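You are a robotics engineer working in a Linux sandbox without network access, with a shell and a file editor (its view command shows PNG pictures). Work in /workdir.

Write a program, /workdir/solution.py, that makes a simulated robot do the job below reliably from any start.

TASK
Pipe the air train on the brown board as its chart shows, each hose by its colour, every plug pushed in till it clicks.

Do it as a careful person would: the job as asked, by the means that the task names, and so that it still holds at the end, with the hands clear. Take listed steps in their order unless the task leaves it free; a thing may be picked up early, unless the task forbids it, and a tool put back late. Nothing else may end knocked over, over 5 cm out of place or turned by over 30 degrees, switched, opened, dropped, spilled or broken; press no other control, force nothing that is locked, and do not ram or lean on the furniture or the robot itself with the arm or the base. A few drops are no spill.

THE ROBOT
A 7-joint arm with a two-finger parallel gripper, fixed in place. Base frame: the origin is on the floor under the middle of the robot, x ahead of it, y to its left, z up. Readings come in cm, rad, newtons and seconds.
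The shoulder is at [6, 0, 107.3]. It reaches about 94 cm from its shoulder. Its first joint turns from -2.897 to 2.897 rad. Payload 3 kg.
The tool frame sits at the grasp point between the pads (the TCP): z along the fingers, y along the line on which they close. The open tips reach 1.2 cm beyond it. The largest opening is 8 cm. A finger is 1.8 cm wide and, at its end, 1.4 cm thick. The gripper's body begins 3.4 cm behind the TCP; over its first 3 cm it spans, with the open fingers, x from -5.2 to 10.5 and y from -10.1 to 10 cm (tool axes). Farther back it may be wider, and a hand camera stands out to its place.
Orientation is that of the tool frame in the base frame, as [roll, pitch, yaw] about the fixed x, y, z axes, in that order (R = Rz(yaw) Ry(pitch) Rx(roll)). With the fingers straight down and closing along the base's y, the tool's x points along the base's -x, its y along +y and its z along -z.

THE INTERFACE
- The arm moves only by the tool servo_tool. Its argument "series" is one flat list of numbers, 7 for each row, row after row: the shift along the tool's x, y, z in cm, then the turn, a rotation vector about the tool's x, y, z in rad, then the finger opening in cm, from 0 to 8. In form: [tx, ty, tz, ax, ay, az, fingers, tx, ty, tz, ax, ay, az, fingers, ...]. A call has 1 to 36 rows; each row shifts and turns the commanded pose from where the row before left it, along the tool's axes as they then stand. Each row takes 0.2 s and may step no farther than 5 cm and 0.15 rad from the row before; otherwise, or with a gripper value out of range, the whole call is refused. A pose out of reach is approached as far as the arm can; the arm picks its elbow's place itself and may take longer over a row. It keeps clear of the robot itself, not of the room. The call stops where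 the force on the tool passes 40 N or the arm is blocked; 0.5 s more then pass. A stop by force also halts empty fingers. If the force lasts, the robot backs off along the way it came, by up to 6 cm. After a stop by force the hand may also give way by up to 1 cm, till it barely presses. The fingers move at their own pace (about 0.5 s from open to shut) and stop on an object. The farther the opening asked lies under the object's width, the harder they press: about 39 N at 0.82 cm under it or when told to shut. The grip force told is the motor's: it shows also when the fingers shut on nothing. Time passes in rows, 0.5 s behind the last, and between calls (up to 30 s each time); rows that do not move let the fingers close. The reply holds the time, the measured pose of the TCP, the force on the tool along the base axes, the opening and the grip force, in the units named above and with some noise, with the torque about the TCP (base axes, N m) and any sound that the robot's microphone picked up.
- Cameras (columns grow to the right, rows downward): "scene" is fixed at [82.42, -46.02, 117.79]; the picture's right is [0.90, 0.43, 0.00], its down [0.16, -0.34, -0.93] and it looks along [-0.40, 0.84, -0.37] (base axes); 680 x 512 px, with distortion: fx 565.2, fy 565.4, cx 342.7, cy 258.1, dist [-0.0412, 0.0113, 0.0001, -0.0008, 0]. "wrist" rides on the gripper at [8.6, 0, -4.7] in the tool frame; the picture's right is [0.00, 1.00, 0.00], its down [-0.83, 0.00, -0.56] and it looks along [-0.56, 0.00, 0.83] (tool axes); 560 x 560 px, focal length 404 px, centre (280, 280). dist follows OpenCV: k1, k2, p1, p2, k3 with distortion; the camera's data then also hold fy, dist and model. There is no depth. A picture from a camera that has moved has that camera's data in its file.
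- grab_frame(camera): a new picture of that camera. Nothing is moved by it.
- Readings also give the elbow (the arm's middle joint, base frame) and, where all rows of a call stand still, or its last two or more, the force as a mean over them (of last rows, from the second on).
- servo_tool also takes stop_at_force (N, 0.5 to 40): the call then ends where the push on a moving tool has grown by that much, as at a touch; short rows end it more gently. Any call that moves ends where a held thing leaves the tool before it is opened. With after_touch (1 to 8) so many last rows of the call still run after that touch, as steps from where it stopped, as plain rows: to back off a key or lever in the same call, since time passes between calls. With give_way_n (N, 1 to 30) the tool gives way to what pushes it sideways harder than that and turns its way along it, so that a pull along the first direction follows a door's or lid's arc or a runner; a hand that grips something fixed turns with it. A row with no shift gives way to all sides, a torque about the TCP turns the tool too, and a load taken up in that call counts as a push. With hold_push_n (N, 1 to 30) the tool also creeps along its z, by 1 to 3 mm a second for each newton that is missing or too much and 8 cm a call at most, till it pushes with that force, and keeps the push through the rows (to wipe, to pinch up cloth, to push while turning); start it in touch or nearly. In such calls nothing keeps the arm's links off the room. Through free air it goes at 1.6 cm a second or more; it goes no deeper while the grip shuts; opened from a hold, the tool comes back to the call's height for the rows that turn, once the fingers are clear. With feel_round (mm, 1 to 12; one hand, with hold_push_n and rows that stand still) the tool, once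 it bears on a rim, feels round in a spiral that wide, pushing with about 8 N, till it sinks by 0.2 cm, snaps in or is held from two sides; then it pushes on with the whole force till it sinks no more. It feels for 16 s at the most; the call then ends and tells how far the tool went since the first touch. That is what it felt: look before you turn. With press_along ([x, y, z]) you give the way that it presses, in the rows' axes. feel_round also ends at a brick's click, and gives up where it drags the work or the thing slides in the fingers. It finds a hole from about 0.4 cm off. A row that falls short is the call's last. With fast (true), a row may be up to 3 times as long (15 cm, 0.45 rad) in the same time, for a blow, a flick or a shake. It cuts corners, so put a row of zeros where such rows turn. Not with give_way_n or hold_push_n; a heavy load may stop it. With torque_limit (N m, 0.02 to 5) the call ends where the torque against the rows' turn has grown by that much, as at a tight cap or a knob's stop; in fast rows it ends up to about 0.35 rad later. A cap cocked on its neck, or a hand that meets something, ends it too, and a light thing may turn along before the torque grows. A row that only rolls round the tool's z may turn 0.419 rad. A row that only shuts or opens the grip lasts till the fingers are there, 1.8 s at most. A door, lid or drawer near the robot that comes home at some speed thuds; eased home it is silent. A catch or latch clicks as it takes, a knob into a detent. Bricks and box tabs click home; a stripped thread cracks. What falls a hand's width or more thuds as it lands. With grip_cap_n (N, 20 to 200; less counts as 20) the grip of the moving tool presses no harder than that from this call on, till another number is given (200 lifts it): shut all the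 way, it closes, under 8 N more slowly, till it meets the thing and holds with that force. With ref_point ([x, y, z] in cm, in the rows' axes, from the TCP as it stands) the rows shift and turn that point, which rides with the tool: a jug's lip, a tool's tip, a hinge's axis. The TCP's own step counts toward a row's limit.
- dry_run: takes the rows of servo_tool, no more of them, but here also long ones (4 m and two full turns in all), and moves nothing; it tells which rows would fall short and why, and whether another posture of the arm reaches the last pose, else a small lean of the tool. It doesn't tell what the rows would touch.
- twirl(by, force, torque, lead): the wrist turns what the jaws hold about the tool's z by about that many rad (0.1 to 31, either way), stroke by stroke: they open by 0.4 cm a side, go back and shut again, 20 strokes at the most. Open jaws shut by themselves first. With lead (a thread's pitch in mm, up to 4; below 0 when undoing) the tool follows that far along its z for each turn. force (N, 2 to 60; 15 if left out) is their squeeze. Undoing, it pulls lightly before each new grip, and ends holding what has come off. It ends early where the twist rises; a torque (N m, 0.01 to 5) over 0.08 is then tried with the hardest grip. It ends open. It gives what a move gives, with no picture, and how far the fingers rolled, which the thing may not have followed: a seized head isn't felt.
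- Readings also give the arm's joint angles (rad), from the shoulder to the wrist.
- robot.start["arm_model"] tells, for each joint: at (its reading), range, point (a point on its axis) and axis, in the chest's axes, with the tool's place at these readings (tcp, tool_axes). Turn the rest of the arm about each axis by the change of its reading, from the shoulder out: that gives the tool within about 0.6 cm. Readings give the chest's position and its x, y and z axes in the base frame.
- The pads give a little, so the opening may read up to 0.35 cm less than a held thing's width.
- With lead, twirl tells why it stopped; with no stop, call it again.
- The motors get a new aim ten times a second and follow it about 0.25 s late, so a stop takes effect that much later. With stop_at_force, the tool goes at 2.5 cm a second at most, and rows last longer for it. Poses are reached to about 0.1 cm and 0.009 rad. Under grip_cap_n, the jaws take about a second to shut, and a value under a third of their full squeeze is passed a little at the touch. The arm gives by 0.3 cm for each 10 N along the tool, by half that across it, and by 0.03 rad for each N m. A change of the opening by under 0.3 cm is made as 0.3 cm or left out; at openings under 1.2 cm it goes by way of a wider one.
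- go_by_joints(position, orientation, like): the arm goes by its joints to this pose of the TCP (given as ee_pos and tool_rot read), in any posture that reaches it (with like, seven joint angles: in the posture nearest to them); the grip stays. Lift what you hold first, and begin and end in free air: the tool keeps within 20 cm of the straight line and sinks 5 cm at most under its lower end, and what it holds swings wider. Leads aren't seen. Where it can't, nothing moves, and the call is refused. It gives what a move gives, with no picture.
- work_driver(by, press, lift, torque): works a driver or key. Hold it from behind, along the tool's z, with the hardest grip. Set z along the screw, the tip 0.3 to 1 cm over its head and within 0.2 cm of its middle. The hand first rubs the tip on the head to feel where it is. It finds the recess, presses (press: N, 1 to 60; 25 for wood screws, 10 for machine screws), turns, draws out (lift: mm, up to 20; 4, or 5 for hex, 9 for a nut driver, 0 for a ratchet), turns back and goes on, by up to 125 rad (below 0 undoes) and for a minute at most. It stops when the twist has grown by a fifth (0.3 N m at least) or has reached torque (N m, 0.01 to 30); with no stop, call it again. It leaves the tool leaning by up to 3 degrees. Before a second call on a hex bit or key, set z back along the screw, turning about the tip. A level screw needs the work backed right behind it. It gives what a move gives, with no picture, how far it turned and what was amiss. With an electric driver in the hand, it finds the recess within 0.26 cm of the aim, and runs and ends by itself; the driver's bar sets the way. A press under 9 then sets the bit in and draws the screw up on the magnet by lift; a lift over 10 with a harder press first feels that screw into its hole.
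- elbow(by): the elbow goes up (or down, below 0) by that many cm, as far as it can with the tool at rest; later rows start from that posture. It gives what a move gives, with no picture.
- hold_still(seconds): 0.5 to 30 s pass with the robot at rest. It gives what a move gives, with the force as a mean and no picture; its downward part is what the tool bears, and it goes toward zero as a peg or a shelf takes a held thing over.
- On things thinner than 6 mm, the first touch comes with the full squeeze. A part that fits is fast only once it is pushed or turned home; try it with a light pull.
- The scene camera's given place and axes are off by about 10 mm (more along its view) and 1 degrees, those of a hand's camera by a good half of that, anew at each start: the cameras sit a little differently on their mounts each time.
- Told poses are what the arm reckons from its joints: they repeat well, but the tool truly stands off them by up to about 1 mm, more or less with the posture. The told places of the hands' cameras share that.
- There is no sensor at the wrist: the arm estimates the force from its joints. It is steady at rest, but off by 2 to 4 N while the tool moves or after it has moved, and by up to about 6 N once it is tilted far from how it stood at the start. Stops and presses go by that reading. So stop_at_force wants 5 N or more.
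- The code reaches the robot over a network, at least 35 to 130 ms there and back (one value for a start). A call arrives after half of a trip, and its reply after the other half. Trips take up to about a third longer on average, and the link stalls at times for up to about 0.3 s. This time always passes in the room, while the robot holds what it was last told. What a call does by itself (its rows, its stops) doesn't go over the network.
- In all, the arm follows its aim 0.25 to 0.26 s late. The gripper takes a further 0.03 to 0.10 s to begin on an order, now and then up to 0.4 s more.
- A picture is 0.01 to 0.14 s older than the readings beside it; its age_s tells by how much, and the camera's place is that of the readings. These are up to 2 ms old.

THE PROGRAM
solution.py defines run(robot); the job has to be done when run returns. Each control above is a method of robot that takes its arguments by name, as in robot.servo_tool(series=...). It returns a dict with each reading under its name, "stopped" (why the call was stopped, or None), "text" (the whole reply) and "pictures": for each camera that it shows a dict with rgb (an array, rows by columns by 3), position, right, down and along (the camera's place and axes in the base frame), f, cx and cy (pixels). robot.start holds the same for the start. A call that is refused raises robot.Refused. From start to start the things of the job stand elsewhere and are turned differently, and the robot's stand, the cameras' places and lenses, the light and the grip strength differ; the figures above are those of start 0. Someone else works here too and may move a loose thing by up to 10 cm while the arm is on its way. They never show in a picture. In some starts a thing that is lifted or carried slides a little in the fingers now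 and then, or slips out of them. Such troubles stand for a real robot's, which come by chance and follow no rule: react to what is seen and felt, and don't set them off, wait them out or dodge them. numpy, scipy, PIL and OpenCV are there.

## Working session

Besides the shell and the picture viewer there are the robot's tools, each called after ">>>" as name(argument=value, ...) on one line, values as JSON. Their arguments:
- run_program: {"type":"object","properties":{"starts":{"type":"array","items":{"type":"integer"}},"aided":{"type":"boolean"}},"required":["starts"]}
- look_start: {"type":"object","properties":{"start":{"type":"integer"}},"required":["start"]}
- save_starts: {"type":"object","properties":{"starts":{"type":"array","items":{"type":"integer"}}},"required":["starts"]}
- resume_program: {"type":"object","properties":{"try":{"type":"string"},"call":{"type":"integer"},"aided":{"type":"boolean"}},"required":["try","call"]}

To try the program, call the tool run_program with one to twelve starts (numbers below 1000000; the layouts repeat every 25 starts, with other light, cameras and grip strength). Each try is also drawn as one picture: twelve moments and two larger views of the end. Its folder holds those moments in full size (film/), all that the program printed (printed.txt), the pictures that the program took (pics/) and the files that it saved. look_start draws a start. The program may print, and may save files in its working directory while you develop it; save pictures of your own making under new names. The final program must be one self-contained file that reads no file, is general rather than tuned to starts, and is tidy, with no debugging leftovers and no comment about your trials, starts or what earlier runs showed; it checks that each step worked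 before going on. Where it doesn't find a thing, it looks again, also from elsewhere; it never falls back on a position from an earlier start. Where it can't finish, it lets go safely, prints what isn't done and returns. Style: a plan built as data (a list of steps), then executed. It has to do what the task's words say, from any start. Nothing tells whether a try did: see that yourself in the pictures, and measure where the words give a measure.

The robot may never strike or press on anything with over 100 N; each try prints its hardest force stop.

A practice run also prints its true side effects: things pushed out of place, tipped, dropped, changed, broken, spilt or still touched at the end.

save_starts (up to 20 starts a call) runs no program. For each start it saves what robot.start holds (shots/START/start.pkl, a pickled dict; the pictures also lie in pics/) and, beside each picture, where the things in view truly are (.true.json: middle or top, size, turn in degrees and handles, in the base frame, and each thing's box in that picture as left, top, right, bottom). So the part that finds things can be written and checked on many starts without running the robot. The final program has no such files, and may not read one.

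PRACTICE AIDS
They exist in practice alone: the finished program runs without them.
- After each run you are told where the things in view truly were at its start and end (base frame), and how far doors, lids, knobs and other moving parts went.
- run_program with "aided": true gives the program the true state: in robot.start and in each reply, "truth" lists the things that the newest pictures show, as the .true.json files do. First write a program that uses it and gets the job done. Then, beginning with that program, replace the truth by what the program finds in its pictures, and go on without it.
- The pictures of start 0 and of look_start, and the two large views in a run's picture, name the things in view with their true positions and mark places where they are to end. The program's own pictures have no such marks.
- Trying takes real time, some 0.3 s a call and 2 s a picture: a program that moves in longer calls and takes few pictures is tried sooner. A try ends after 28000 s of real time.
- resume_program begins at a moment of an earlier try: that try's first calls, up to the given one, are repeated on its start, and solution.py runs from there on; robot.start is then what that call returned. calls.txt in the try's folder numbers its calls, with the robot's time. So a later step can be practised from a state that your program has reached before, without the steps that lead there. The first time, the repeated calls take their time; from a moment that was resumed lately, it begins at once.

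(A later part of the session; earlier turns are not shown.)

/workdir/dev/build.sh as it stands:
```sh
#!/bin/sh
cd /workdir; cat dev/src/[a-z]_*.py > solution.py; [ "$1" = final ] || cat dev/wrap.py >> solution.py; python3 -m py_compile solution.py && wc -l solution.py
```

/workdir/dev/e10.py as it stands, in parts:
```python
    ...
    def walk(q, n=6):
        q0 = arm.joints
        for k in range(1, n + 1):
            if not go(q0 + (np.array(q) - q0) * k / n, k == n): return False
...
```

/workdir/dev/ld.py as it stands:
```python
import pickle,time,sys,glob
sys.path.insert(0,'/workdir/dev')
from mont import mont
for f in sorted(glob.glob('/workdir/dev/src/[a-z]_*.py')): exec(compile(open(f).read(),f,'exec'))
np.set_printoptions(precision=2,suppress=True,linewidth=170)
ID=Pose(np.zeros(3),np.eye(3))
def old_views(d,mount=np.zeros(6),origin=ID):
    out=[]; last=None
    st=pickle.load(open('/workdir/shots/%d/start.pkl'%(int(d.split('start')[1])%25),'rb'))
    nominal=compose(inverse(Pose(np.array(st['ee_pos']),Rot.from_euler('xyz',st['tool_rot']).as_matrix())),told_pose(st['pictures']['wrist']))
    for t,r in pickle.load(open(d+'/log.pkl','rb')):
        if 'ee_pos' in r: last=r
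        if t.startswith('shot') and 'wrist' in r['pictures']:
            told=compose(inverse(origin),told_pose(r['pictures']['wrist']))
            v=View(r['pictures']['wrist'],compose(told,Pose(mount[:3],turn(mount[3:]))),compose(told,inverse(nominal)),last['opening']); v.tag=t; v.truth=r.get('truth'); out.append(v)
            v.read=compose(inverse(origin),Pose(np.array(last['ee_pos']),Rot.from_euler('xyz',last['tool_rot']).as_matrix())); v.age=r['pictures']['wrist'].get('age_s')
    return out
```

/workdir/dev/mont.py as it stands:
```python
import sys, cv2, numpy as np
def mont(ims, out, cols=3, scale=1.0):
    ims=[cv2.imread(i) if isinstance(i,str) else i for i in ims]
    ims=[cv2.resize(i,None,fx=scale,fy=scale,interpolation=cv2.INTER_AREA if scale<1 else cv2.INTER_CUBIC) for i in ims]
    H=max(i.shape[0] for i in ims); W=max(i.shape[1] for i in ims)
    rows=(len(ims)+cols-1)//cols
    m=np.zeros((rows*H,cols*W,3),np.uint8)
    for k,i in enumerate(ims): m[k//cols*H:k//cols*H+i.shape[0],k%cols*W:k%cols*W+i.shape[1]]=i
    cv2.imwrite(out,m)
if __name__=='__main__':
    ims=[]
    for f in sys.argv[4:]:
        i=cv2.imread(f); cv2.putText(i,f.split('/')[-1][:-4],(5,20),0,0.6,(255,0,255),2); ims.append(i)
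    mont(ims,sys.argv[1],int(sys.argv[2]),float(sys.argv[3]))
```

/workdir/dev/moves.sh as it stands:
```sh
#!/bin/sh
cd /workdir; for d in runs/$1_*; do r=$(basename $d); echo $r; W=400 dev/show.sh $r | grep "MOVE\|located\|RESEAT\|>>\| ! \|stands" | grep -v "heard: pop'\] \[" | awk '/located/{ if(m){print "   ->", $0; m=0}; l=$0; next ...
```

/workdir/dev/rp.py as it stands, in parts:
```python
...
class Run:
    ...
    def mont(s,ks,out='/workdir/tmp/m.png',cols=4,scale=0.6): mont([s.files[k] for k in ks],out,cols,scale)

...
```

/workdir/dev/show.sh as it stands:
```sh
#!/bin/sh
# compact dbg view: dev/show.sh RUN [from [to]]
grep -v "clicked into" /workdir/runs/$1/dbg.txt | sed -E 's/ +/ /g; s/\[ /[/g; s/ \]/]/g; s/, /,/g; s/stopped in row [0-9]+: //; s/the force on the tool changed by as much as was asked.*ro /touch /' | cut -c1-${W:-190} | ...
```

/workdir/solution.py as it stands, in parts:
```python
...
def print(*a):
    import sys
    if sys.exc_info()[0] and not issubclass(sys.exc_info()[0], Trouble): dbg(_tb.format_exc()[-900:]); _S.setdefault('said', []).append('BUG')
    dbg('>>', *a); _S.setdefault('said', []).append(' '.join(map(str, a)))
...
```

```bash
cd /workdir; dev/build.sh final; cat > tmp/lint.py <<'E'
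import ast,re,collections
src=open('/workdir/solution.py').read(); t=ast.parse(src)
words=collections.Counter()
for n in ast.walk(t):
    if isinstance(n,ast.Name) and isinstance(n.ctx,ast.Load): words[n.id]+=1
    if isinstance(n,ast.Attribute) and isinstance(n.ctx,ast.Load): words[n.attr]+=1
for n in ast.walk(t):
    if isinstance(n,(ast.FunctionDef,ast.ClassDef)) and not words[n.name] and n.name not in('run','__init__'): print('unused def',n.name)
    if isinstance(n,(ast.Import,ast.ImportFrom)):
        for a in n.names:
            if not words[a.asname or a.name]: print('unused import',a.name)
    if isinstance(n,ast.Attribute) and isinstance(n.ctx,ast.Store) and not words[n.attr]: print('unused attr',n.attr)
    if isinstance(n,ast.FunctionDef):
        loads={x.id for x in ast.walk(n) if isinstance(x,ast.Name) and isinstance(x.ctx,ast.Load)}
        for x in ast.walk(n):
            if isinstance(x,ast.Name) and isinstance(x.ctx,ast.Store) and x.id not in loads and x.id!='_': print('unused local',n.name,x.id)
        for a in n.args.args:
            if a.arg not in loads and a.arg!='self': print('unused arg',n.name,a.arg)
for n in t.body:
    if isinstance(n,ast.Assign):
        for x in ast.walk(n):
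            if isinstance(x,ast.Name) and isinstance(x.ctx,ast.Store) and not words[x.id] and x.id!='_': print('unused global',x.id)
for k,l in enumerate(src.split('\n'),1):
    if len(l)>120 or re.search(r'truth|dbg|open\(|pickle|TODO|start \d|trial',l): print(k,l)
E
python tmp/lint.py; grep -n 'print(' solution.py; dev/moves.sh 030 | cut -c1-200 | head -70
```

```text
1889 solution.py
unused import connected_components
1821:        print(f"{colour} plug clicked into {socket}")
1871:                print(f"{step.name}: {trouble}")
1889:    print("not done: " + ", ".join(missing) if missing else "all nine plugs are in")
030_start102
   v62 MOVE arc -2 [49.31 -3.09 0.73] by [-6.51 -11.92 0.37] turn -68 top 35 6s
   -> blue [63,64,65] ([43.2,-4.5,0.8],[-0.97,0.24,-0.08]) ([42.5,-14.8,0.8],[-0.98,-0.2,-0.05]) 
   v100 >> all nine plugs are in
030_start104
   v48 MOVE arc -2 [65. -13.09 1.03] by [3.82 3.13 0.] turn 12 top 6 6s
   v49 ! servo_tool [] touch [0.4,-2.5,2.1] w 3.36
   v49 >> pipe the green hose: the open hand stopped short of its grasp
   -> green [49,50,51] ([65.3,-13.3,1.0],[0.65,-0.75,0.1]) ([63.3,-13.9,0.8],[0.25,-0.97,-0.06]) 
   v52 MOVE arc 7 [60.8 -4.91 1.53] by [-2.13 -0.02 -0.] turn -18 top 6 5s
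   -> green [53,54,55] ([64.6,-13.6,0.8],[0.52,-0.85,0.05]) ([58.8,-14.1,0.8],[-0.14,-0.99,-0.03]),20,[-5.8,-6.5]) 
   reseat v63] [31.24
   v108 >> all nine plugs are in
030_start106
   v34 MOVE arc 9 [39.46 -8.6 0.32] by [8.86 -7.32 -0.] turn -24 top 6 4s
   -> yellow [35,36,37] ([38.8,-10.5,0.8],[-0.96,0.27,-0.05])  truth [[38.8,-12.1,0.7],[38.8,-10.4,0.7]]
   v38 MOVE arc -2 [39.07 -10.56 0.86] by [2.73 1.49 -0.] turn -6 top 6 4s
   v39 ! servo_tool [] touch [-1.0,-1.3,3.5] w 2.79
   v39 >> pipe the yellow hose: the open hand stopped short of its grasp
   -> yellow [39,40,41] ([38.8,-10.4,0.8],[-0.97,0.24,-0.03]) ([38.6,-12.2,0.8],[-0.9,0.44,-0.04]) 
   v42 MOVE arc 7 [46.09 -17.44 0.32] by [-0.14 -1.94 -0.] turn 18 top 5 4s
   -> yellow [43,44,45] ([39.3,-11.0,0.8],[-0.98,0.21,-0.04]) ([37.2,-16.9,0.8],[-0.99,0.1,-0.02]) 
   v74 MOVE arc -2 [44.44 -7.5 0.81] by [8.69 -5.36 0.] turn 18 top 5 4s
   v75 ! servo_tool [] touch [-0.6,0.6,1.2] w 1.39
   -> blue [75,76,77] ([53.7,-12.9,0.9],[0.81,-0.59,0.01]) ([55.3,-11.4,0.8],[0.68,-0.73,0.04]) 
   v78 MOVE arc 2 [50.35 -10.41 0.32] by [-3.55 1.41 0.78] turn -135 top 35 8s
   -> blue [79,80,81] ([43.2,-9.0,1.0],[-0.99,-0.1,-0.05]) ([42.7,-8.5,2.5],[-0.96,0.25,0.14]) 
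   v91 >> pipe the blue hose: the blue plug is no longer where it was
   v96 >> pipe the blue hose: the blue plug doesn't sit right in the fingers
   v125 >> all nine plugs are in
030_start107
   v20 MOVE arc -2 [5.71 -9.98 0.69] by [42.07 -5.01 0.41] turn -153 top 35 5s
   -> red [21,22,23] ([47.4,-14.5,0.7],[-0.96,0.29,-0.01]) ([57.6,-0.1,1.3],[-0.29,0.95,-0.14]) 
   v32 >> pipe the red hose: the red plug is no longer where it was
   v70 MOVE arc 2 [53.53 -0.57 0.32] by [-3.03 -8.71 -0.] turn 6 top 5 3s
   -> blue [71,72,73] ([48.0,-12.9,0.7],[-0.61,-0.79,0.02]) ([42.9,-6.2,0.7],[-0.78,-0.62,0.06]) 
   v107 >> all nine plugs are in
030_start108
   v48 MOVE arc 3 [56.2 -7.39 0.32] by [3.73 0.33 -0.] turn 12 top 5 2s
   -> green [49,50,51] ([56.3,-13.9,0.8],[0.38,-0.92,0.01]) ([63.1,-11.4,0.7],[0.56,-0.83,0.02]) 
   v66 MOVE arc 2 [40.56 -13.08 0.32] by [17.56 6.04 -0.] turn 84 top 5 4s
   -> blue [67,68,69] ([61.2,-10.5,0.9],[0.66,-0.75,0.09]) ([41.3,-14.7,0.8],[-0.37,-0.92,0.1]) 
   v103 >> all nine plugs are in
030_start110
   reseat v27] [30.44
   v39 MOVE arc -2 [25.33 -9.37 0.86] by [16.89 -5.61 0.24] turn 152 top 35 8s
   v40 >> pipe the yellow hose: the arm finds no clear way to its next pose
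   -> yellow [40,41,42] ([24.7,-10.4,0.9],[-0.76,-0.63,-0.14]) ([26.5,-14.2,0.7],[-0.78,-0.62,0.06]) 
   v43 MOVE arc -2 [24.94 -10.18 0.92] by [-12.68 -4.76 0.19] turn 140 top 35 8s
   -> yellow [44,45,46] ([12.8,-14.7,0.8],[0.94,0.34,-0.02]) ([11.2,-7.2,0.8],[0.84,0.54,-0.0]) 
   v75 MOVE arc -2 [47.93 -4.86 0.85] by [7.96 -7.81 0.] turn 18 top 6 9s
   -> blue [76,77,78] ([55.8,-13.1,0.8],[0.2,-0.98,0.01]) ([41.9,-10.0,0.7],[-0.48,-0.88,0.01]) 
   v113 >> all nine plugs are in
030_start111
   reseat v27] [30.46
   v33 >> pipe the red hose: the red plug is no longer where it was
   v57 MOVE arc -2 [58.4 2.19 0.87] by [-2.1 -11.97 0.] turn -6 top 5 3s
   -> green [58,59,60] ([56.0,-9.8,0.8],[-0.36,-0.93,-0.01]) ([49.7,-5.0,0.8],[-0.54,-0.84,0.02]) 
   v108 >> all nine plugs are in
030_start114
   v48 MOVE arc -2 [59.3 5.8 0.86] by [4.75 -15.22 0.] turn -12 top 5 5s
   -> green [49,50,51] ([63.9,-9.6,0.8],[0.13,-0.99,-0.0]),31,[-5.8,-6.5]) ([51.5,-5.9,0.7],[-0.37,-0.93,-0.05]) 
   reseat v59] [31.49
   v65 >> pipe the green hose: the fingers closed to 0.00 cm
   v70 >> pipe the green hose: the green plug doesn't sit right in the fingers
   v83 MOVE arc -2 [46.81 -11.78 0.84] by [5.48 -4.03 -0.] turn 24 top 6 3s
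   v84 ! servo_tool [] touch [-1.0,1.3,-0.2] w 3.39
   v84 >> pipe the blue hose: the open hand stopped short of its grasp
   -> blue [84,85,86] ([46.5,-12.0,1.0],[-0.73,-0.67,0.16]) ([46.1,-9.2,0.9],[-0.98,-0.17,-0.08]) 
   v120 >> all nine plugs are in
```

```bash
cd /workdir; sed -i '/connected_components/d' dev/src/a_base.py; dev/build.sh final; python tmp/lint.py; rm -rf dev/src_031; cp -r dev/src dev/src_031; cp solution.py dev/final_031.py; df -h /workdir | tail -1
```

```text
1888 solution.py
/dev/vda        252G  5.4G   76G   7% /
```

>>> run_program(starts=[15,16,17,18,19,20,21,22,23,24])

```text
start 15: the program ran to its end; ended at 725 s after 520 calls; force stops 0; side effects: none; picture: runs/031_start15/film.png
truly, at the start (base frame, cm): blue air hose middle [77.9, 18.0, 74.4]; blue hose plug middle [69.1, 10.1, 74.7], turned -66.0 degrees; blue hose plug middle [67.3, 14.6, 74.7], turned -68.0 degrees; red air hose middle [28.0, 45.3, 74.4]; red hose plug middle [38.7, 40.1, 74.7], turned 46.0 degrees; red hose plug middle [35.1, 36.8, 74.7], turned 45.0 degrees; yellow air hose middle [57.6, 15.0, 74.4]; yellow hose plug middle [48.7, 22.8, 74.7], turned -149.0 degrees; yellow hose plug middle [52.9, 25.1, 74.7], turned -150.0 degrees; green air hose middle [83.3, 8.0, 74.4]; green hose plug middle [76.7, -1.9, 74.7], turned -52.0 degrees; green hose plug middle [73.8, 2.1, 74.7], turned -53.0 degrees; black air hose middle [27.0, 64.0, 77.0]; black hose plug middle [12.2, 60.6, 74.7], turned -63.0 degrees
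truly, at the end (base frame, cm): blue air hose middle [46.1, 47.2, 96.2]; blue hose plug middle [51.0, 41.8, 86.2], turned 94.0 degrees; blue hose plug middle [42.3, 50.5, 84.6], turned 89.0 degrees; red air hose middle [54.4, 41.3, 94.2]; red hose plug middle [45.0, 47.8, 84.6], turned -12.0 degrees; red hose plug middle [60.5, 32.3, 86.2], turned -8.0 degrees; yellow air hose middle [58.3, 35.0, 95.9]; yellow hose plug middle [63.2, 29.6, 86.1], turned 94.0 degrees; yellow hose plug middle [54.5, 38.3, 84.1], turned 96.0 degrees; green air hose middle [62.6, 30.9, 94.3]; green hose plug middle [67.9, 24.9, 84.1], turned 97.0 degrees; green hose plug middle [57.1, 35.6, 84.2], turned 74.0 degrees; black air hose middle [39.7, 52.4, 92.9]; black hose plug middle [48.3, 44.4, 86.1], turned 47.0 degrees
red plug clicked into FOAM IN
red plug clicked into FLOW OUT
yellow plug clicked into FOAM OUT
yellow plug clicked into TRAP IN
green plug clicked into METER IN
green plug clicked into TRAP OUT
blue plug clicked into DRYER OUT
blue plug clicked into FLOW IN
black plug clicked into DRYER IN
all nine plugs are in

start 16: the program ran to its end; ended at 761 s after 533 calls; force stops 0; side effects: none; picture: runs/031_start16/film.png
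truly, at the start (base frame, cm): blue air hose middle [71.4, 12.2, 74.4]; blue hose plug middle [64.2, 2.8, 74.7], turned -55.0 degrees; blue hose plug middle [61.6, 6.9, 74.7], turned -57.0 degrees; red air hose middle [17.9, 36.9, 74.4]; red hose plug middle [29.7, 35.7, 74.7], turned 66.0 degrees; red hose plug middle [27.5, 31.4, 74.7], turned 66.0 degrees; yellow air hose middle [41.5, 19.2, 74.4]; yellow hose plug middle [31.4, 25.4, 74.7], turned -140.0 degrees; yellow hose plug middle [35.3, 28.4, 74.7], turned -140.0 degrees; green air hose middle [78.8, 7.3, 74.4]; green hose plug middle [75.1, -3.9, 74.7], turned -36.0 degrees; green hose plug middle [71.3, -0.9, 74.7], turned -37.0 degrees; black air hose middle [23.8, 58.3, 76.9]; black hose plug middle [11.5, 56.7, 74.7], turned -53.0 degrees; air train chart middle [56.8, 52.3, 87.3], turned -55.0 degrees
truly, at the end (base frame, cm): blue air hose middle [39.6, 41.2, 94.6]; blue hose plug middle [43.9, 34.7, 86.1], turned 62.0 degrees; blue hose plug middle [35.3, 43.4, 84.6], turned -14.0 degrees; red air hose middle [46.7, 34.8, 94.8]; red hose plug middle [53.4, 25.2, 86.1], turned 98.0 degrees; red hose plug middle [37.9, 40.7, 84.6], turned 70.0 degrees; yellow air hose middle [51.0, 27.9, 95.9]; yellow hose plug middle [56.1, 22.5, 86.1], turned 96.0 degrees; yellow hose plug middle [47.4, 31.2, 84.1], turned 99.0 degrees; green air hose middle [55.4, 23.8, 94.8]; green hose plug middle [60.9, 17.8, 84.1], turned 97.0 degrees; green hose plug middle [50.1, 28.6, 84.1], turned 93.0 degrees; black air hose middle [37.4, 45.5, 90.9]; black hose plug middle [41.2, 37.3, 86.1], turned 48.0 degrees
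red plug clicked into FOAM IN
red plug clicked into FLOW OUT
yellow plug clicked into FOAM OUT
yellow plug clicked into TRAP IN
green plug clicked into METER IN
green plug clicked into TRAP OUT
blue plug clicked into DRYER OUT
blue plug clicked into FLOW IN
black plug clicked into DRYER IN
all nine plugs are in

start 17: the program ran to its end; ended at 757 s after 559 calls; force stops 0; side effects: none; picture: runs/031_start17/film.png
truly, at the start (base frame, cm): blue air hose middle [59.1, 18.6, 74.4]; blue hose plug middle [52.9, 8.5, 74.7], turned -50.0 degrees; blue hose plug middle [50.5, 11.8, 74.7], turned -47.0 degrees; red air hose middle [20.3, 46.2, 74.4]; red hose plug middle [28.2, 37.0, 74.7], turned 5.0 degrees; red hose plug middle [23.4, 36.2, 74.7], turned 10.0 degrees; yellow air hose middle [44.0, 16.3, 74.4]; yellow hose plug middle [34.4, 22.1, 74.7], turned -142.0 degrees; yellow hose plug middle [38.2, 25.1, 74.7], turned -138.0 degrees; green air hose middle [68.7, 13.3, 74.4]; green hose plug middle [67.2, 1.5, 74.7], turned -26.0 degrees; green hose plug middle [62.9, 3.8, 74.7], turned -27.0 degrees; black air hose middle [15.8, 65.5, 76.9]; black hose plug middle [2.5, 64.4, 74.7], turned -56.0 degrees
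truly, at the end (base frame, cm): blue air hose middle [33.1, 49.0, 93.8]; blue hose plug middle [36.9, 41.8, 86.1], turned 64.0 degrees; blue hose plug middle [28.2, 50.4, 84.6], turned -54.0 degrees; red air hose middle [40.4, 41.7, 93.9]; red hose plug middle [30.9, 47.8, 84.6], turned -11.0 degrees; red hose plug middle [46.3, 32.3, 86.1], turned 14.0 degrees; yellow air hose middle [44.4, 34.6, 95.6]; yellow hose plug middle [49.1, 29.6, 86.1], turned 94.0 degrees; yellow hose plug middle [40.4, 38.3, 84.1], turned 98.0 degrees; green air hose middle [48.6, 31.1, 94.8]; green hose plug middle [53.8, 24.8, 84.1], turned 94.0 degrees; green hose plug middle [43.0, 35.6, 84.1], turned 89.0 degrees; black air hose middle [29.5, 53.4, 91.7]; black hose plug middle [34.2, 44.4, 86.1], turned 46.0 degrees
red plug clicked into FOAM IN
red plug clicked into FLOW OUT
yellow plug clicked into FOAM OUT
yellow plug clicked into TRAP IN
green plug clicked into METER IN
green plug clicked into TRAP OUT
blue plug clicked into DRYER OUT
blue plug clicked into FLOW IN
black plug clicked into DRYER IN
all nine plugs are in

start 18: the program ran to its end; ended at 810 s after 580 calls; force stops 0; side effects: none; picture: runs/031_start18/film.png
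truly, at the start (base frame, cm): blue air hose middle [84.2, 18.1, 74.4]; blue hose plug middle [82.8, 6.5, 74.7], turned -27.0 degrees; blue hose plug middle [78.4, 8.5, 74.7], turned -32.0 degrees; red air hose middle [35.2, 40.5, 74.4]; red hose plug middle [44.9, 33.7, 74.7], turned 37.0 degrees; red hose plug middle [40.9, 31.0, 74.7], turned 36.0 degrees; yellow air hose middle [64.0, 14.2, 74.4]; yellow hose plug middle [52.4, 16.4, 74.7], turned -121.0 degrees; yellow hose plug middle [54.9, 20.6, 74.7], turned -124.0 degrees; green air hose middle [85.7, 2.0, 74.4]; green hose plug middle [74.9, -2.8, 74.7], turned -85.0 degrees; green hose plug middle [74.6, 2.0, 74.7], turned -85.0 degrees; black air hose middle [37.9, 56.9, 76.9]; black hose plug middle [26.4, 52.3, 74.7], turned -54.0 degrees
truly, at the end (base frame, cm): blue air hose middle [53.8, 40.2, 96.2]; blue hose plug middle [58.1, 34.7, 86.1], turned 94.0 degrees; blue hose plug middle [49.4, 43.4, 84.6], turned 81.0 degrees; red air hose middle [61.5, 34.3, 94.3]; red hose plug middle [52.1, 40.7, 84.6], turned -13.0 degrees; red hose plug middle [67.6, 25.2, 86.2], turned -9.0 degrees; yellow air hose middle [65.7, 28.2, 95.9]; yellow hose plug middle [70.3, 22.5, 86.1], turned 94.0 degrees; yellow hose plug middle [61.6, 31.3, 84.2], turned 98.0 degrees; green air hose middle [69.7, 24.1, 94.3]; green hose plug middle [75.0, 17.8, 84.1], turned 95.0 degrees; green hose plug middle [64.2, 28.5, 84.1], turned 75.0 degrees; black air hose middle [48.5, 45.7, 92.6]; black hose plug middle [55.4, 37.3, 86.1], turned 46.0 degrees
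red plug clicked into FOAM IN
red plug clicked into FLOW OUT
yellow plug clicked into FOAM OUT
yellow plug clicked into TRAP IN
green plug clicked into METER IN
green plug clicked into TRAP OUT
blue plug clicked into DRYER OUT
blue plug clicked into FLOW IN
black plug clicked into DRYER IN
all nine plugs are in

start 19: the program ran to its end; ended at 851 s after 596 calls; force stops 0; side effects: none; picture: runs/031_start19/film.png
truly, at the start (base frame, cm): blue air hose middle [65.1, -52.8, 74.4]; blue hose plug middle [56.1, -45.3, 74.7], turned 144.0 degrees; blue hose plug middle [58.2, -44.6, 74.7], turned -136.0 degrees; red air hose middle [55.2, 2.0, 74.4]; red hose plug middle [54.7, -9.9, 74.7], turned -20.0 degrees; red hose plug middle [50.2, -8.0, 74.7], turned -22.0 degrees; yellow air hose middle [55.6, -29.7, 74.4]; yellow hose plug middle [51.9, -18.5, 74.7], turned -180.0 degrees; yellow hose plug middle [56.8, -18.7, 74.7], turned 179.0 degrees; green air hose middle [59.6, -53.5, 75.0]; green hose plug middle [51.3, -61.0, 74.9], turned 51.0 degrees; green hose plug middle [50.2, -58.5, 74.8], turned -128.0 degrees; black air hose middle [67.6, 18.8, 76.9]; black hose plug middle [56.8, 26.1, 74.7], turned -109.0 degrees
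truly, at the end (base frame, cm): blue air hose middle [66.7, -2.5, 94.1]; blue hose plug middle [65.6, -11.5, 86.1], turned 47.0 degrees; blue hose plug middle [65.6, 0.8, 84.6], turned -96.0 degrees; red air hose middle [67.0, -13.7, 95.0]; red hose plug middle [65.6, -24.9, 86.2], turned -38.0 degrees; red hose plug middle [65.6, -3.0, 84.6], turned -46.0 degrees; yellow air hose middle [66.4, -21.5, 95.9]; yellow hose plug middle [65.6, -28.8, 86.1], turned 48.0 degrees; yellow hose plug middle [65.6, -16.4, 84.1], turned 54.0 degrees; green air hose middle [65.1, -27.4, 93.3]; green hose plug middle [65.6, -35.4, 84.1], turned 179.0 degrees; green hose plug middle [65.6, -20.2, 84.2], turned 135.0 degrees; black air hose middle [67.8, 2.7, 92.0]; black hose plug middle [65.6, -7.7, 86.1], turned 3.0 degrees
red plug clicked into FLOW OUT
red plug clicked into FOAM IN
yellow plug clicked into FOAM OUT
yellow plug clicked into TRAP IN
green plug clicked into METER IN
green plug clicked into TRAP OUT
blue plug clicked into DRYER OUT
blue plug clicked into FLOW IN
black plug clicked into DRYER IN
all nine plugs are in

start 20: the program ran to its end; ended at 829 s after 607 calls; force stops 0; side effects: none; picture: runs/031_start20/film.png
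truly, at the start (base frame, cm): blue air hose middle [75.4, 16.8, 74.4]; blue hose plug middle [69.3, 6.6, 74.7], turned -49.0 degrees; blue hose plug middle [66.3, 10.5, 74.7], turned -51.0 degrees; red air hose middle [24.6, 34.4, 74.4]; red hose plug middle [35.0, 28.8, 74.7], turned 44.0 degrees; red hose plug middle [31.4, 25.6, 74.7], turned 42.0 degrees; yellow air hose middle [46.1, 8.9, 74.4]; yellow hose plug middle [37.2, 16.8, 74.7], turned -150.0 degrees; yellow hose plug middle [41.6, 19.0, 74.7], turned -151.0 degrees; green air hose middle [79.4, 8.5, 74.4]; green hose plug middle [75.6, -2.8, 74.7], turned -37.0 degrees; green hose plug middle [71.8, 0.4, 74.7], turned -38.0 degrees; black air hose middle [21.9, 57.9, 77.0]; black hose plug middle [8.6, 55.4, 74.7], turned -54.0 degrees
truly, at the end (base frame, cm): blue air hose middle [39.8, 40.6, 96.1]; blue hose plug middle [43.9, 34.7, 86.2], turned 96.0 degrees; blue hose plug middle [35.2, 43.4, 84.6], turned 92.0 degrees; red air hose middle [47.4, 34.4, 94.2]; red hose plug middle [38.0, 40.7, 84.6], turned -9.0 degrees; red hose plug middle [53.5, 25.2, 86.2], turned -9.0 degrees; yellow air hose middle [51.3, 27.9, 95.9]; yellow hose plug middle [56.1, 22.5, 86.1], turned 97.0 degrees; yellow hose plug middle [47.4, 31.2, 84.2], turned 95.0 degrees; green air hose middle [55.7, 24.1, 94.2]; green hose plug middle [60.9, 17.8, 84.1], turned 97.0 degrees; green hose plug middle [50.0, 28.5, 84.2], turned 72.0 degrees; black air hose middle [34.1, 45.6, 92.8]; black hose plug middle [41.2, 37.4, 86.1], turned 46.0 degrees
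red plug clicked into FOAM IN
red plug clicked into FLOW OUT
yellow plug clicked into FOAM OUT
yellow plug clicked into TRAP IN
green plug clicked into METER IN
green plug clicked into TRAP OUT
blue plug clicked into DRYER OUT
pipe the blue hose: the arm finds no clear way to its next pose
blue plug clicked into FLOW IN
black plug clicked into DRYER IN
all nine plugs are in

start 21: the program ran to its end; ended at 1448 s after 1062 calls; force stops 0; side effects: none; picture: runs/031_start21/film.png
truly, at the start (base frame, cm): blue air hose middle [67.1, -36.4, 74.4]; blue hose plug middle [55.6, -38.0, 74.7], turned -101.0 degrees; blue hose plug middle [56.3, -36.1, 74.7], turned -87.0 degrees; red air hose middle [58.8, 14.2, 74.4]; red hose plug middle [60.4, 2.4, 74.7], turned -10.0 degrees; red hose plug middle [55.6, 3.5, 74.7], turned -12.0 degrees; yellow air hose middle [60.1, -26.5, 74.4]; yellow hose plug middle [55.5, -15.5, 74.7], turned 179.0 degrees; yellow hose plug middle [60.4, -15.5, 74.7], turned -174.0 degrees; green air hose middle [71.4, -43.7, 74.4]; green hose plug middle [62.1, -51.0, 74.7], turned -71.0 degrees; green hose plug middle [60.7, -46.4, 74.7], turned -71.0 degrees; black air hose middle [70.5, 31.0, 77.0]; black hose plug middle [58.6, 39.6, 74.7], turned -108.0 degrees
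truly, at the end (base frame, cm): blue air hose middle [70.6, 7.4, 88.7]; blue hose plug middle [70.6, 10.8, 84.6], turned 132.0 degrees; blue hose plug middle [70.6, -1.5, 86.1], turned 3.0 degrees; red air hose middle [73.4, -4.4, 94.5]; red hose plug middle [70.6, -15.0, 86.2], turned -36.0 degrees; red hose plug middle [70.7, 6.9, 84.7], turned -49.0 degrees; yellow air hose middle [71.2, -11.5, 95.9]; yellow hose plug middle [70.6, -18.8, 86.1], turned 48.0 degrees; yellow hose plug middle [70.6, -6.4, 84.1], turned 47.0 degrees; green air hose middle [71.9, -16.9, 94.3]; green hose plug middle [70.6, -25.4, 84.1], turned 53.0 degrees; green hose plug middle [70.6, -10.2, 84.1], turned 31.0 degrees; black air hose middle [72.9, 12.5, 92.3]; black hose plug middle [70.6, 2.2, 86.1], turned 3.0 degrees
red plug clicked into FLOW OUT
red plug clicked into FOAM IN
yellow plug clicked into FOAM OUT
yellow plug clicked into TRAP IN
green plug clicked into METER IN
green plug clicked into TRAP OUT
blue plug clicked into DRYER OUT
blue plug clicked into DRYER OUT
blue plug clicked into FLOW IN
blue plug clicked into DRYER OUT
pipe the blue hose: the blue plug doesn't sit right in the fingers
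pipe the blue hose: the fingers closed to 0.00 cm
blue plug clicked into FLOW IN
pipe the blue hose: the blue plug is no longer where it was
blue plug clicked into DRYER OUT
black plug clicked into DRYER IN
all nine plugs are in

start 22: the program ran to its end; ended at 1326 s after 910 calls; force stops 0; side effects: none; picture: runs/031_start22/film.png
truly, at the start (base frame, cm): blue air hose middle [73.7, 26.3, 74.4]; blue hose plug middle [66.4, 17.2, 74.7], turned -55.0 degrees; blue hose plug middle [65.3, 19.5, 74.7], turned -46.0 degrees; red air hose middle [21.5, 48.3, 74.4]; red hose plug middle [30.3, 40.3, 74.7], turned 30.0 degrees; red hose plug middle [26.0, 38.1, 74.7], turned 29.0 degrees; yellow air hose middle [43.2, 25.1, 74.4]; yellow hose plug middle [32.3, 29.6, 74.7], turned -131.0 degrees; yellow hose plug middle [35.6, 33.2, 74.7], turned -132.0 degrees; green air hose middle [73.4, 13.9, 74.4]; green hose plug middle [70.5, 2.4, 74.7], turned -31.0 degrees; green hose plug middle [66.5, 5.2, 74.7], turned -36.0 degrees; black air hose middle [22.3, 63.9, 76.9]; black hose plug middle [10.2, 58.9, 74.7], turned -52.0 degrees
truly, at the end (base frame, cm): blue air hose middle [38.9, 46.8, 96.2]; blue hose plug middle [43.9, 41.7, 86.2], turned 94.0 degrees; blue hose plug middle [35.2, 50.5, 84.6], turned 92.0 degrees; red air hose middle [47.1, 41.0, 94.4]; red hose plug middle [38.0, 47.8, 84.6], turned -13.0 degrees; red hose plug middle [53.5, 32.3, 86.2], turned -7.0 degrees; yellow air hose middle [51.2, 35.0, 95.9]; yellow hose plug middle [56.1, 29.6, 86.1], turned 93.0 degrees; yellow hose plug middle [47.4, 38.3, 84.2], turned 99.0 degrees; green air hose middle [55.5, 31.1, 94.3]; green hose plug middle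 [60.9, 24.9, 84.1], turned 95.0 degrees; green hose plug middle [50.1, 35.6, 84.1], turned 77.0 degrees; black air hose middle [34.6, 53.0, 92.7]; black hose plug middle [41.2, 44.4, 86.1], turned 58.0 degrees
red plug clicked into FOAM IN
red plug clicked into FLOW OUT
yellow plug clicked into FOAM OUT
yellow plug clicked into TRAP IN
green plug clicked into METER IN
green plug clicked into TRAP OUT
pipe the blue hose: the open hand stopped short of its grasp
pipe the blue hose: the hand can't bring the blue hose to a better place
pipe the blue hose: the open hand stopped short of its grasp
pipe the blue hose: the open hand stopped short of its grasp
pipe the blue hose: the open hand stopped short of its grasp
pipe the blue hose: the open hand stopped short of its grasp
pipe the blue hose: the open hand stopped short of its grasp
black plug clicked into DRYER IN
check the blue hose: the open hand stopped short of its grasp
check the blue hose: the open hand stopped short of its grasp
check the blue hose: the open hand stopped short of its grasp
check the blue hose: the hand can't bring the blue hose to a better place
check the blue hose: the open hand stopped short of its grasp
blue plug clicked into DRYER OUT
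blue plug clicked into FLOW IN
all nine plugs are in

start 23: the program ran to its end; ended at 803 s after 582 calls; force stops 0; side effects: none; picture: runs/031_start23/film.png
truly, at the start (base frame, cm): blue air hose middle [80.9, 19.8, 74.4]; blue hose plug middle [70.1, 14.8, 74.7], turned -83.0 degrees; blue hose plug middle [69.8, 19.6, 74.7], turned -85.0 degrees; red air hose middle [22.5, 38.3, 74.4]; red hose plug middle [34.0, 35.2, 74.7], turned 57.0 degrees; red hose plug middle [31.1, 31.3, 74.7], turned 58.0 degrees; yellow air hose middle [55.0, 12.8, 74.4]; yellow hose plug middle [45.9, 20.5, 74.7], turned -149.0 degrees; yellow hose plug middle [50.2, 22.8, 74.7], turned -149.0 degrees; green air hose middle [84.6, 9.9, 74.4]; green hose plug middle [75.4, 2.4, 74.7], turned -69.0 degrees; green hose plug middle [73.9, 7.0, 74.7], turned -70.0 degrees; black air hose middle [22.4, 65.7, 77.0]; black hose plug middle [9.0, 64.7, 74.7], turned -55.0 degrees; air train chart middle [73.8, 49.0, 87.3], turned -36.0 degrees
truly, at the end (base frame, cm): blue air hose middle [40.0, 48.1, 96.0]; blue hose plug middle [43.9, 41.8, 86.2], turned 94.0 degrees; blue hose plug middle [35.2, 50.5, 84.6], turned 91.0 degrees; red air hose middle [47.3, 41.8, 94.5]; red hose plug middle [53.5, 32.3, 86.2], turned 97.0 degrees; red hose plug middle [38.0, 47.8, 84.6], turned 79.0 degrees; yellow air hose middle [52.3, 35.2, 95.0]; yellow hose plug middle [47.5, 38.3, 84.2], turned 53.0 degrees; yellow hose plug middle [56.1, 29.6, 86.2], turned 48.0 degrees; green air hose middle [55.6, 31.7, 94.3]; green hose plug middle [60.9, 24.8, 84.1], turned 94.0 degrees; green hose plug middle [50.0, 35.6, 84.1], turned 77.0 degrees; black air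 hose middle [34.2, 52.8, 92.8]; black hose plug middle [41.2, 44.4, 86.1], turned 50.0 degrees
red plug clicked into FOAM IN
red plug clicked into FLOW OUT
yellow plug clicked into FOAM OUT
yellow plug clicked into TRAP IN
green plug clicked into METER IN
green plug clicked into TRAP OUT
blue plug clicked into DRYER OUT
blue plug clicked into FLOW IN
black plug clicked into DRYER IN
all nine plugs are in

start 24: the program ran to its end; ended at 1585 s after 1119 calls; force stops 0; side effects: none; picture: runs/031_start24/film.png
truly, at the start (base frame, cm): blue air hose middle [74.8, 20.3, 74.6]; blue hose plug middle [67.4, 11.3, 75.3], turned 41.0 degrees; blue hose plug middle [66.8, 13.6, 74.9], turned 30.0 degrees; red air hose middle [36.2, 43.9, 74.4]; red hose plug middle [44.6, 35.4, 74.7], turned 16.0 degrees; red hose plug middle [40.0, 33.6, 74.7], turned 20.0 degrees; yellow air hose middle [61.1, 14.8, 74.4]; yellow hose plug middle [52.0, 22.0, 74.7], turned -144.0 degrees; yellow hose plug middle [55.9, 24.9, 74.7], turned -156.0 degrees; green air hose middle [81.7, 9.8, 74.4]; green hose plug middle [78.2, -1.8, 74.7], turned -39.0 degrees; green hose plug middle [74.7, 1.7, 74.7], turned -29.0 degrees; black air hose middle [30.3, 65.7, 76.9]; black hose plug middle [17.3, 64.8, 74.7], turned -55.0 degrees
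truly, at the end (base frame, cm): blue air hose middle [47.7, 47.3, 95.4]; blue hose plug middle [42.3, 50.5, 84.6], turned -1.0 degrees; blue hose plug middle [51.0, 41.8, 86.2], turned -4.0 degrees; red air hose middle [54.6, 41.2, 94.0]; red hose plug middle [45.0, 47.8, 84.6], turned -26.0 degrees; red hose plug middle [60.5, 32.3, 86.1], turned -3.0 degrees; yellow air hose middle [56.4, 27.6, 76.8]; yellow hose plug middle [66.3, 27.9, 84.6], turned -167.0 degrees; yellow hose plug middle [64.7, 36.4, 75.8], turned 136.0 degrees; green air hose middle [62.5, 30.3, 94.8]; green hose plug middle [67.9, 24.8, 84.1], turned 3.0 degrees; green hose plug middle [57.2, 35.6, 84.1], turned -4.0 degrees; black air hose middle [42.4, 52.5, 92.4]; black hose plug middle [48.3, 44.4, 86.1], turned 26.0 degrees
red plug clicked into FOAM IN
red plug clicked into FLOW OUT
pipe the yellow hose: the yellow hose is no longer where it was
pipe the yellow hose: the yellow plug is no longer where it was
pipe the yellow hose: the yellow hose is no longer where it was
pipe the yellow hose: the yellow hose is no longer where it was
pipe the yellow hose: the yellow hose is no longer where it was
pipe the yellow hose: the yellow hose is no longer where it was
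pipe the yellow hose: the yellow hose is no longer where it was
green plug clicked into TRAP OUT
green plug clicked into METER IN
pipe the blue hose: the open hand stopped short of its grasp
pipe the blue hose: the open hand stopped short of its grasp
pipe the blue hose: the fingers closed to 0.00 cm
blue plug clicked into DRYER OUT
blue plug clicked into FLOW IN
black plug clicked into DRYER IN
check the yellow hose: the yellow hose is no longer where it was
check the yellow hose: the yellow hose is no longer where it was
check the yellow hose: the yellow hose is no longer where it was
check the yellow hose: the yellow hose is no longer where it was
check the yellow hose: the yellow hose is no longer where it was
check the yellow hose: the yellow hose is no longer where it was
not done: yellow in FOAM OUT, yellow in TRAP IN
```

View /workdir/runs/031_start24/film.png

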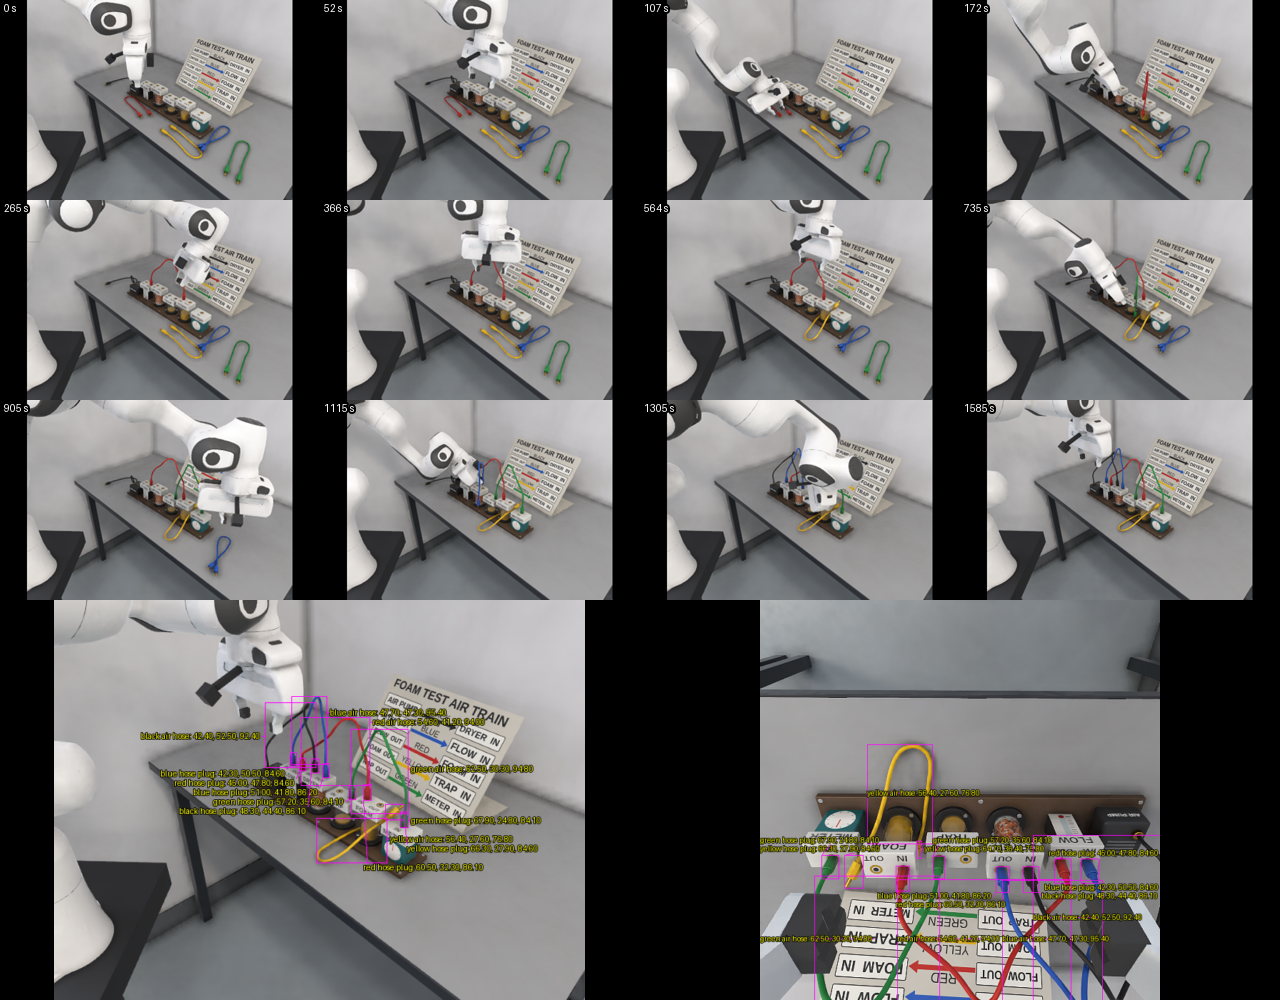

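```bash
cd /workdir; ls runs/031_start24 runs/031_start24/film; ls runs/031_start24/pics | wc -l; head -5 runs/031_start24/calls.txt; cat runs/031_start24/pics/$(ls runs/031_start24/pics | sed -n 9p) | head -30; cat dev/ld2.py
```

```text
runs/031_start24:
calls.txt
film
film.png
pics
printed.txt
solution.py

runs/031_start24/film:
00_0s.png
01_52s.png
02_107s.png
03_172s.png
04_265s.png
05_366s.png
06_564s.png
07_735s.png
08_905s.png
09_1115s.png
10_1305s.png
11_1585s.png
448
1 2.1 s go_by_joints
2 3.4 s hold_still
3 3.5 s grab_frame
4 5.1 s go_by_joints
5 6.3 s hold_still
{"position": [34.3, 47.66, 107.06], "right": [0.101, 0.9949, -0.0003], "down": [0.8777, -0.089, 0.4709], "along": [0.4685, -0.0479, -0.8822], "f": 403.9, "cx": 280.0, "cy": 280.0, "age_s": 0.099}exec(open('/workdir/dev/ld.py').read())
def draw(v,plugs,size=None):
    im=np.ascontiguousarray(v.rgb[...,::-1]); k=1
    if size:
        c=np.clip(v.project(plugs[0].at(2.4))[0].astype(int)-size//2,0,560-size); k=400/size
        im=cv2.resize(im[c[1]:c[1]+size,c[0]:c[0]+size],(400,400),interpolation=cv2.INTER_CUBIC)
    else: c=np.zeros(2)
    for p in plugs:
        for x in v.project(outline(p,v)[0])[0]: cv2.circle(im,tuple((((x-c+0.5)*k-0.5)*8).astype(int).tolist()),6,(255,255,0),-1,cv2.LINE_AA,3)
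    return im
def truth_plugs(v,origin,colour):
    return [origin.R.T@(np.array(t['centre'])-origin.p) for t in v.truth if t['name']==colour+' hose plug']
```

```bash
cd /workdir; dev/build.sh; python - <<'E'
exec(open('/workdir/dev/ld.py').read())
import os
fs=sorted([f for f in glob.glob('runs/031_start24/pics/*_wrist.png')],key=lambda f:int(os.path.basename(f).split('_')[0]))
print(len(fs)); print([os.path.basename(f) for f in fs[28:64]])
mont(fs[29:59],'tmp/m.png',6,0.45)
E
```

```text
1979 solution.py
223
['128_wrist.png', '136_wrist.png', '147_wrist.png', '153_wrist.png', '159_wrist.png', '172_wrist.png', '176_wrist.png', '188_wrist.png', '191_wrist.png', '195_wrist.png', '198_wrist.png', '201_wrist.png', '206_wrist.png', '215_wrist.png', '224_wrist.png', '227_wrist.png', '231_wrist.png', '238_wrist.png', '245_wrist.png', '248_wrist.png', '252_wrist.png', '258_wrist.png', '267_wrist.png', '270_wrist.png', '273_wrist.png', '277_wrist.png', '280_wrist.png', '283_wrist.png', '286_wrist.png', '289_wrist.png', '293_wrist.png', '298_wrist.png', '317_wrist.png', '321_wrist.png', '324_wrist.png', '327_wrist.png']
```

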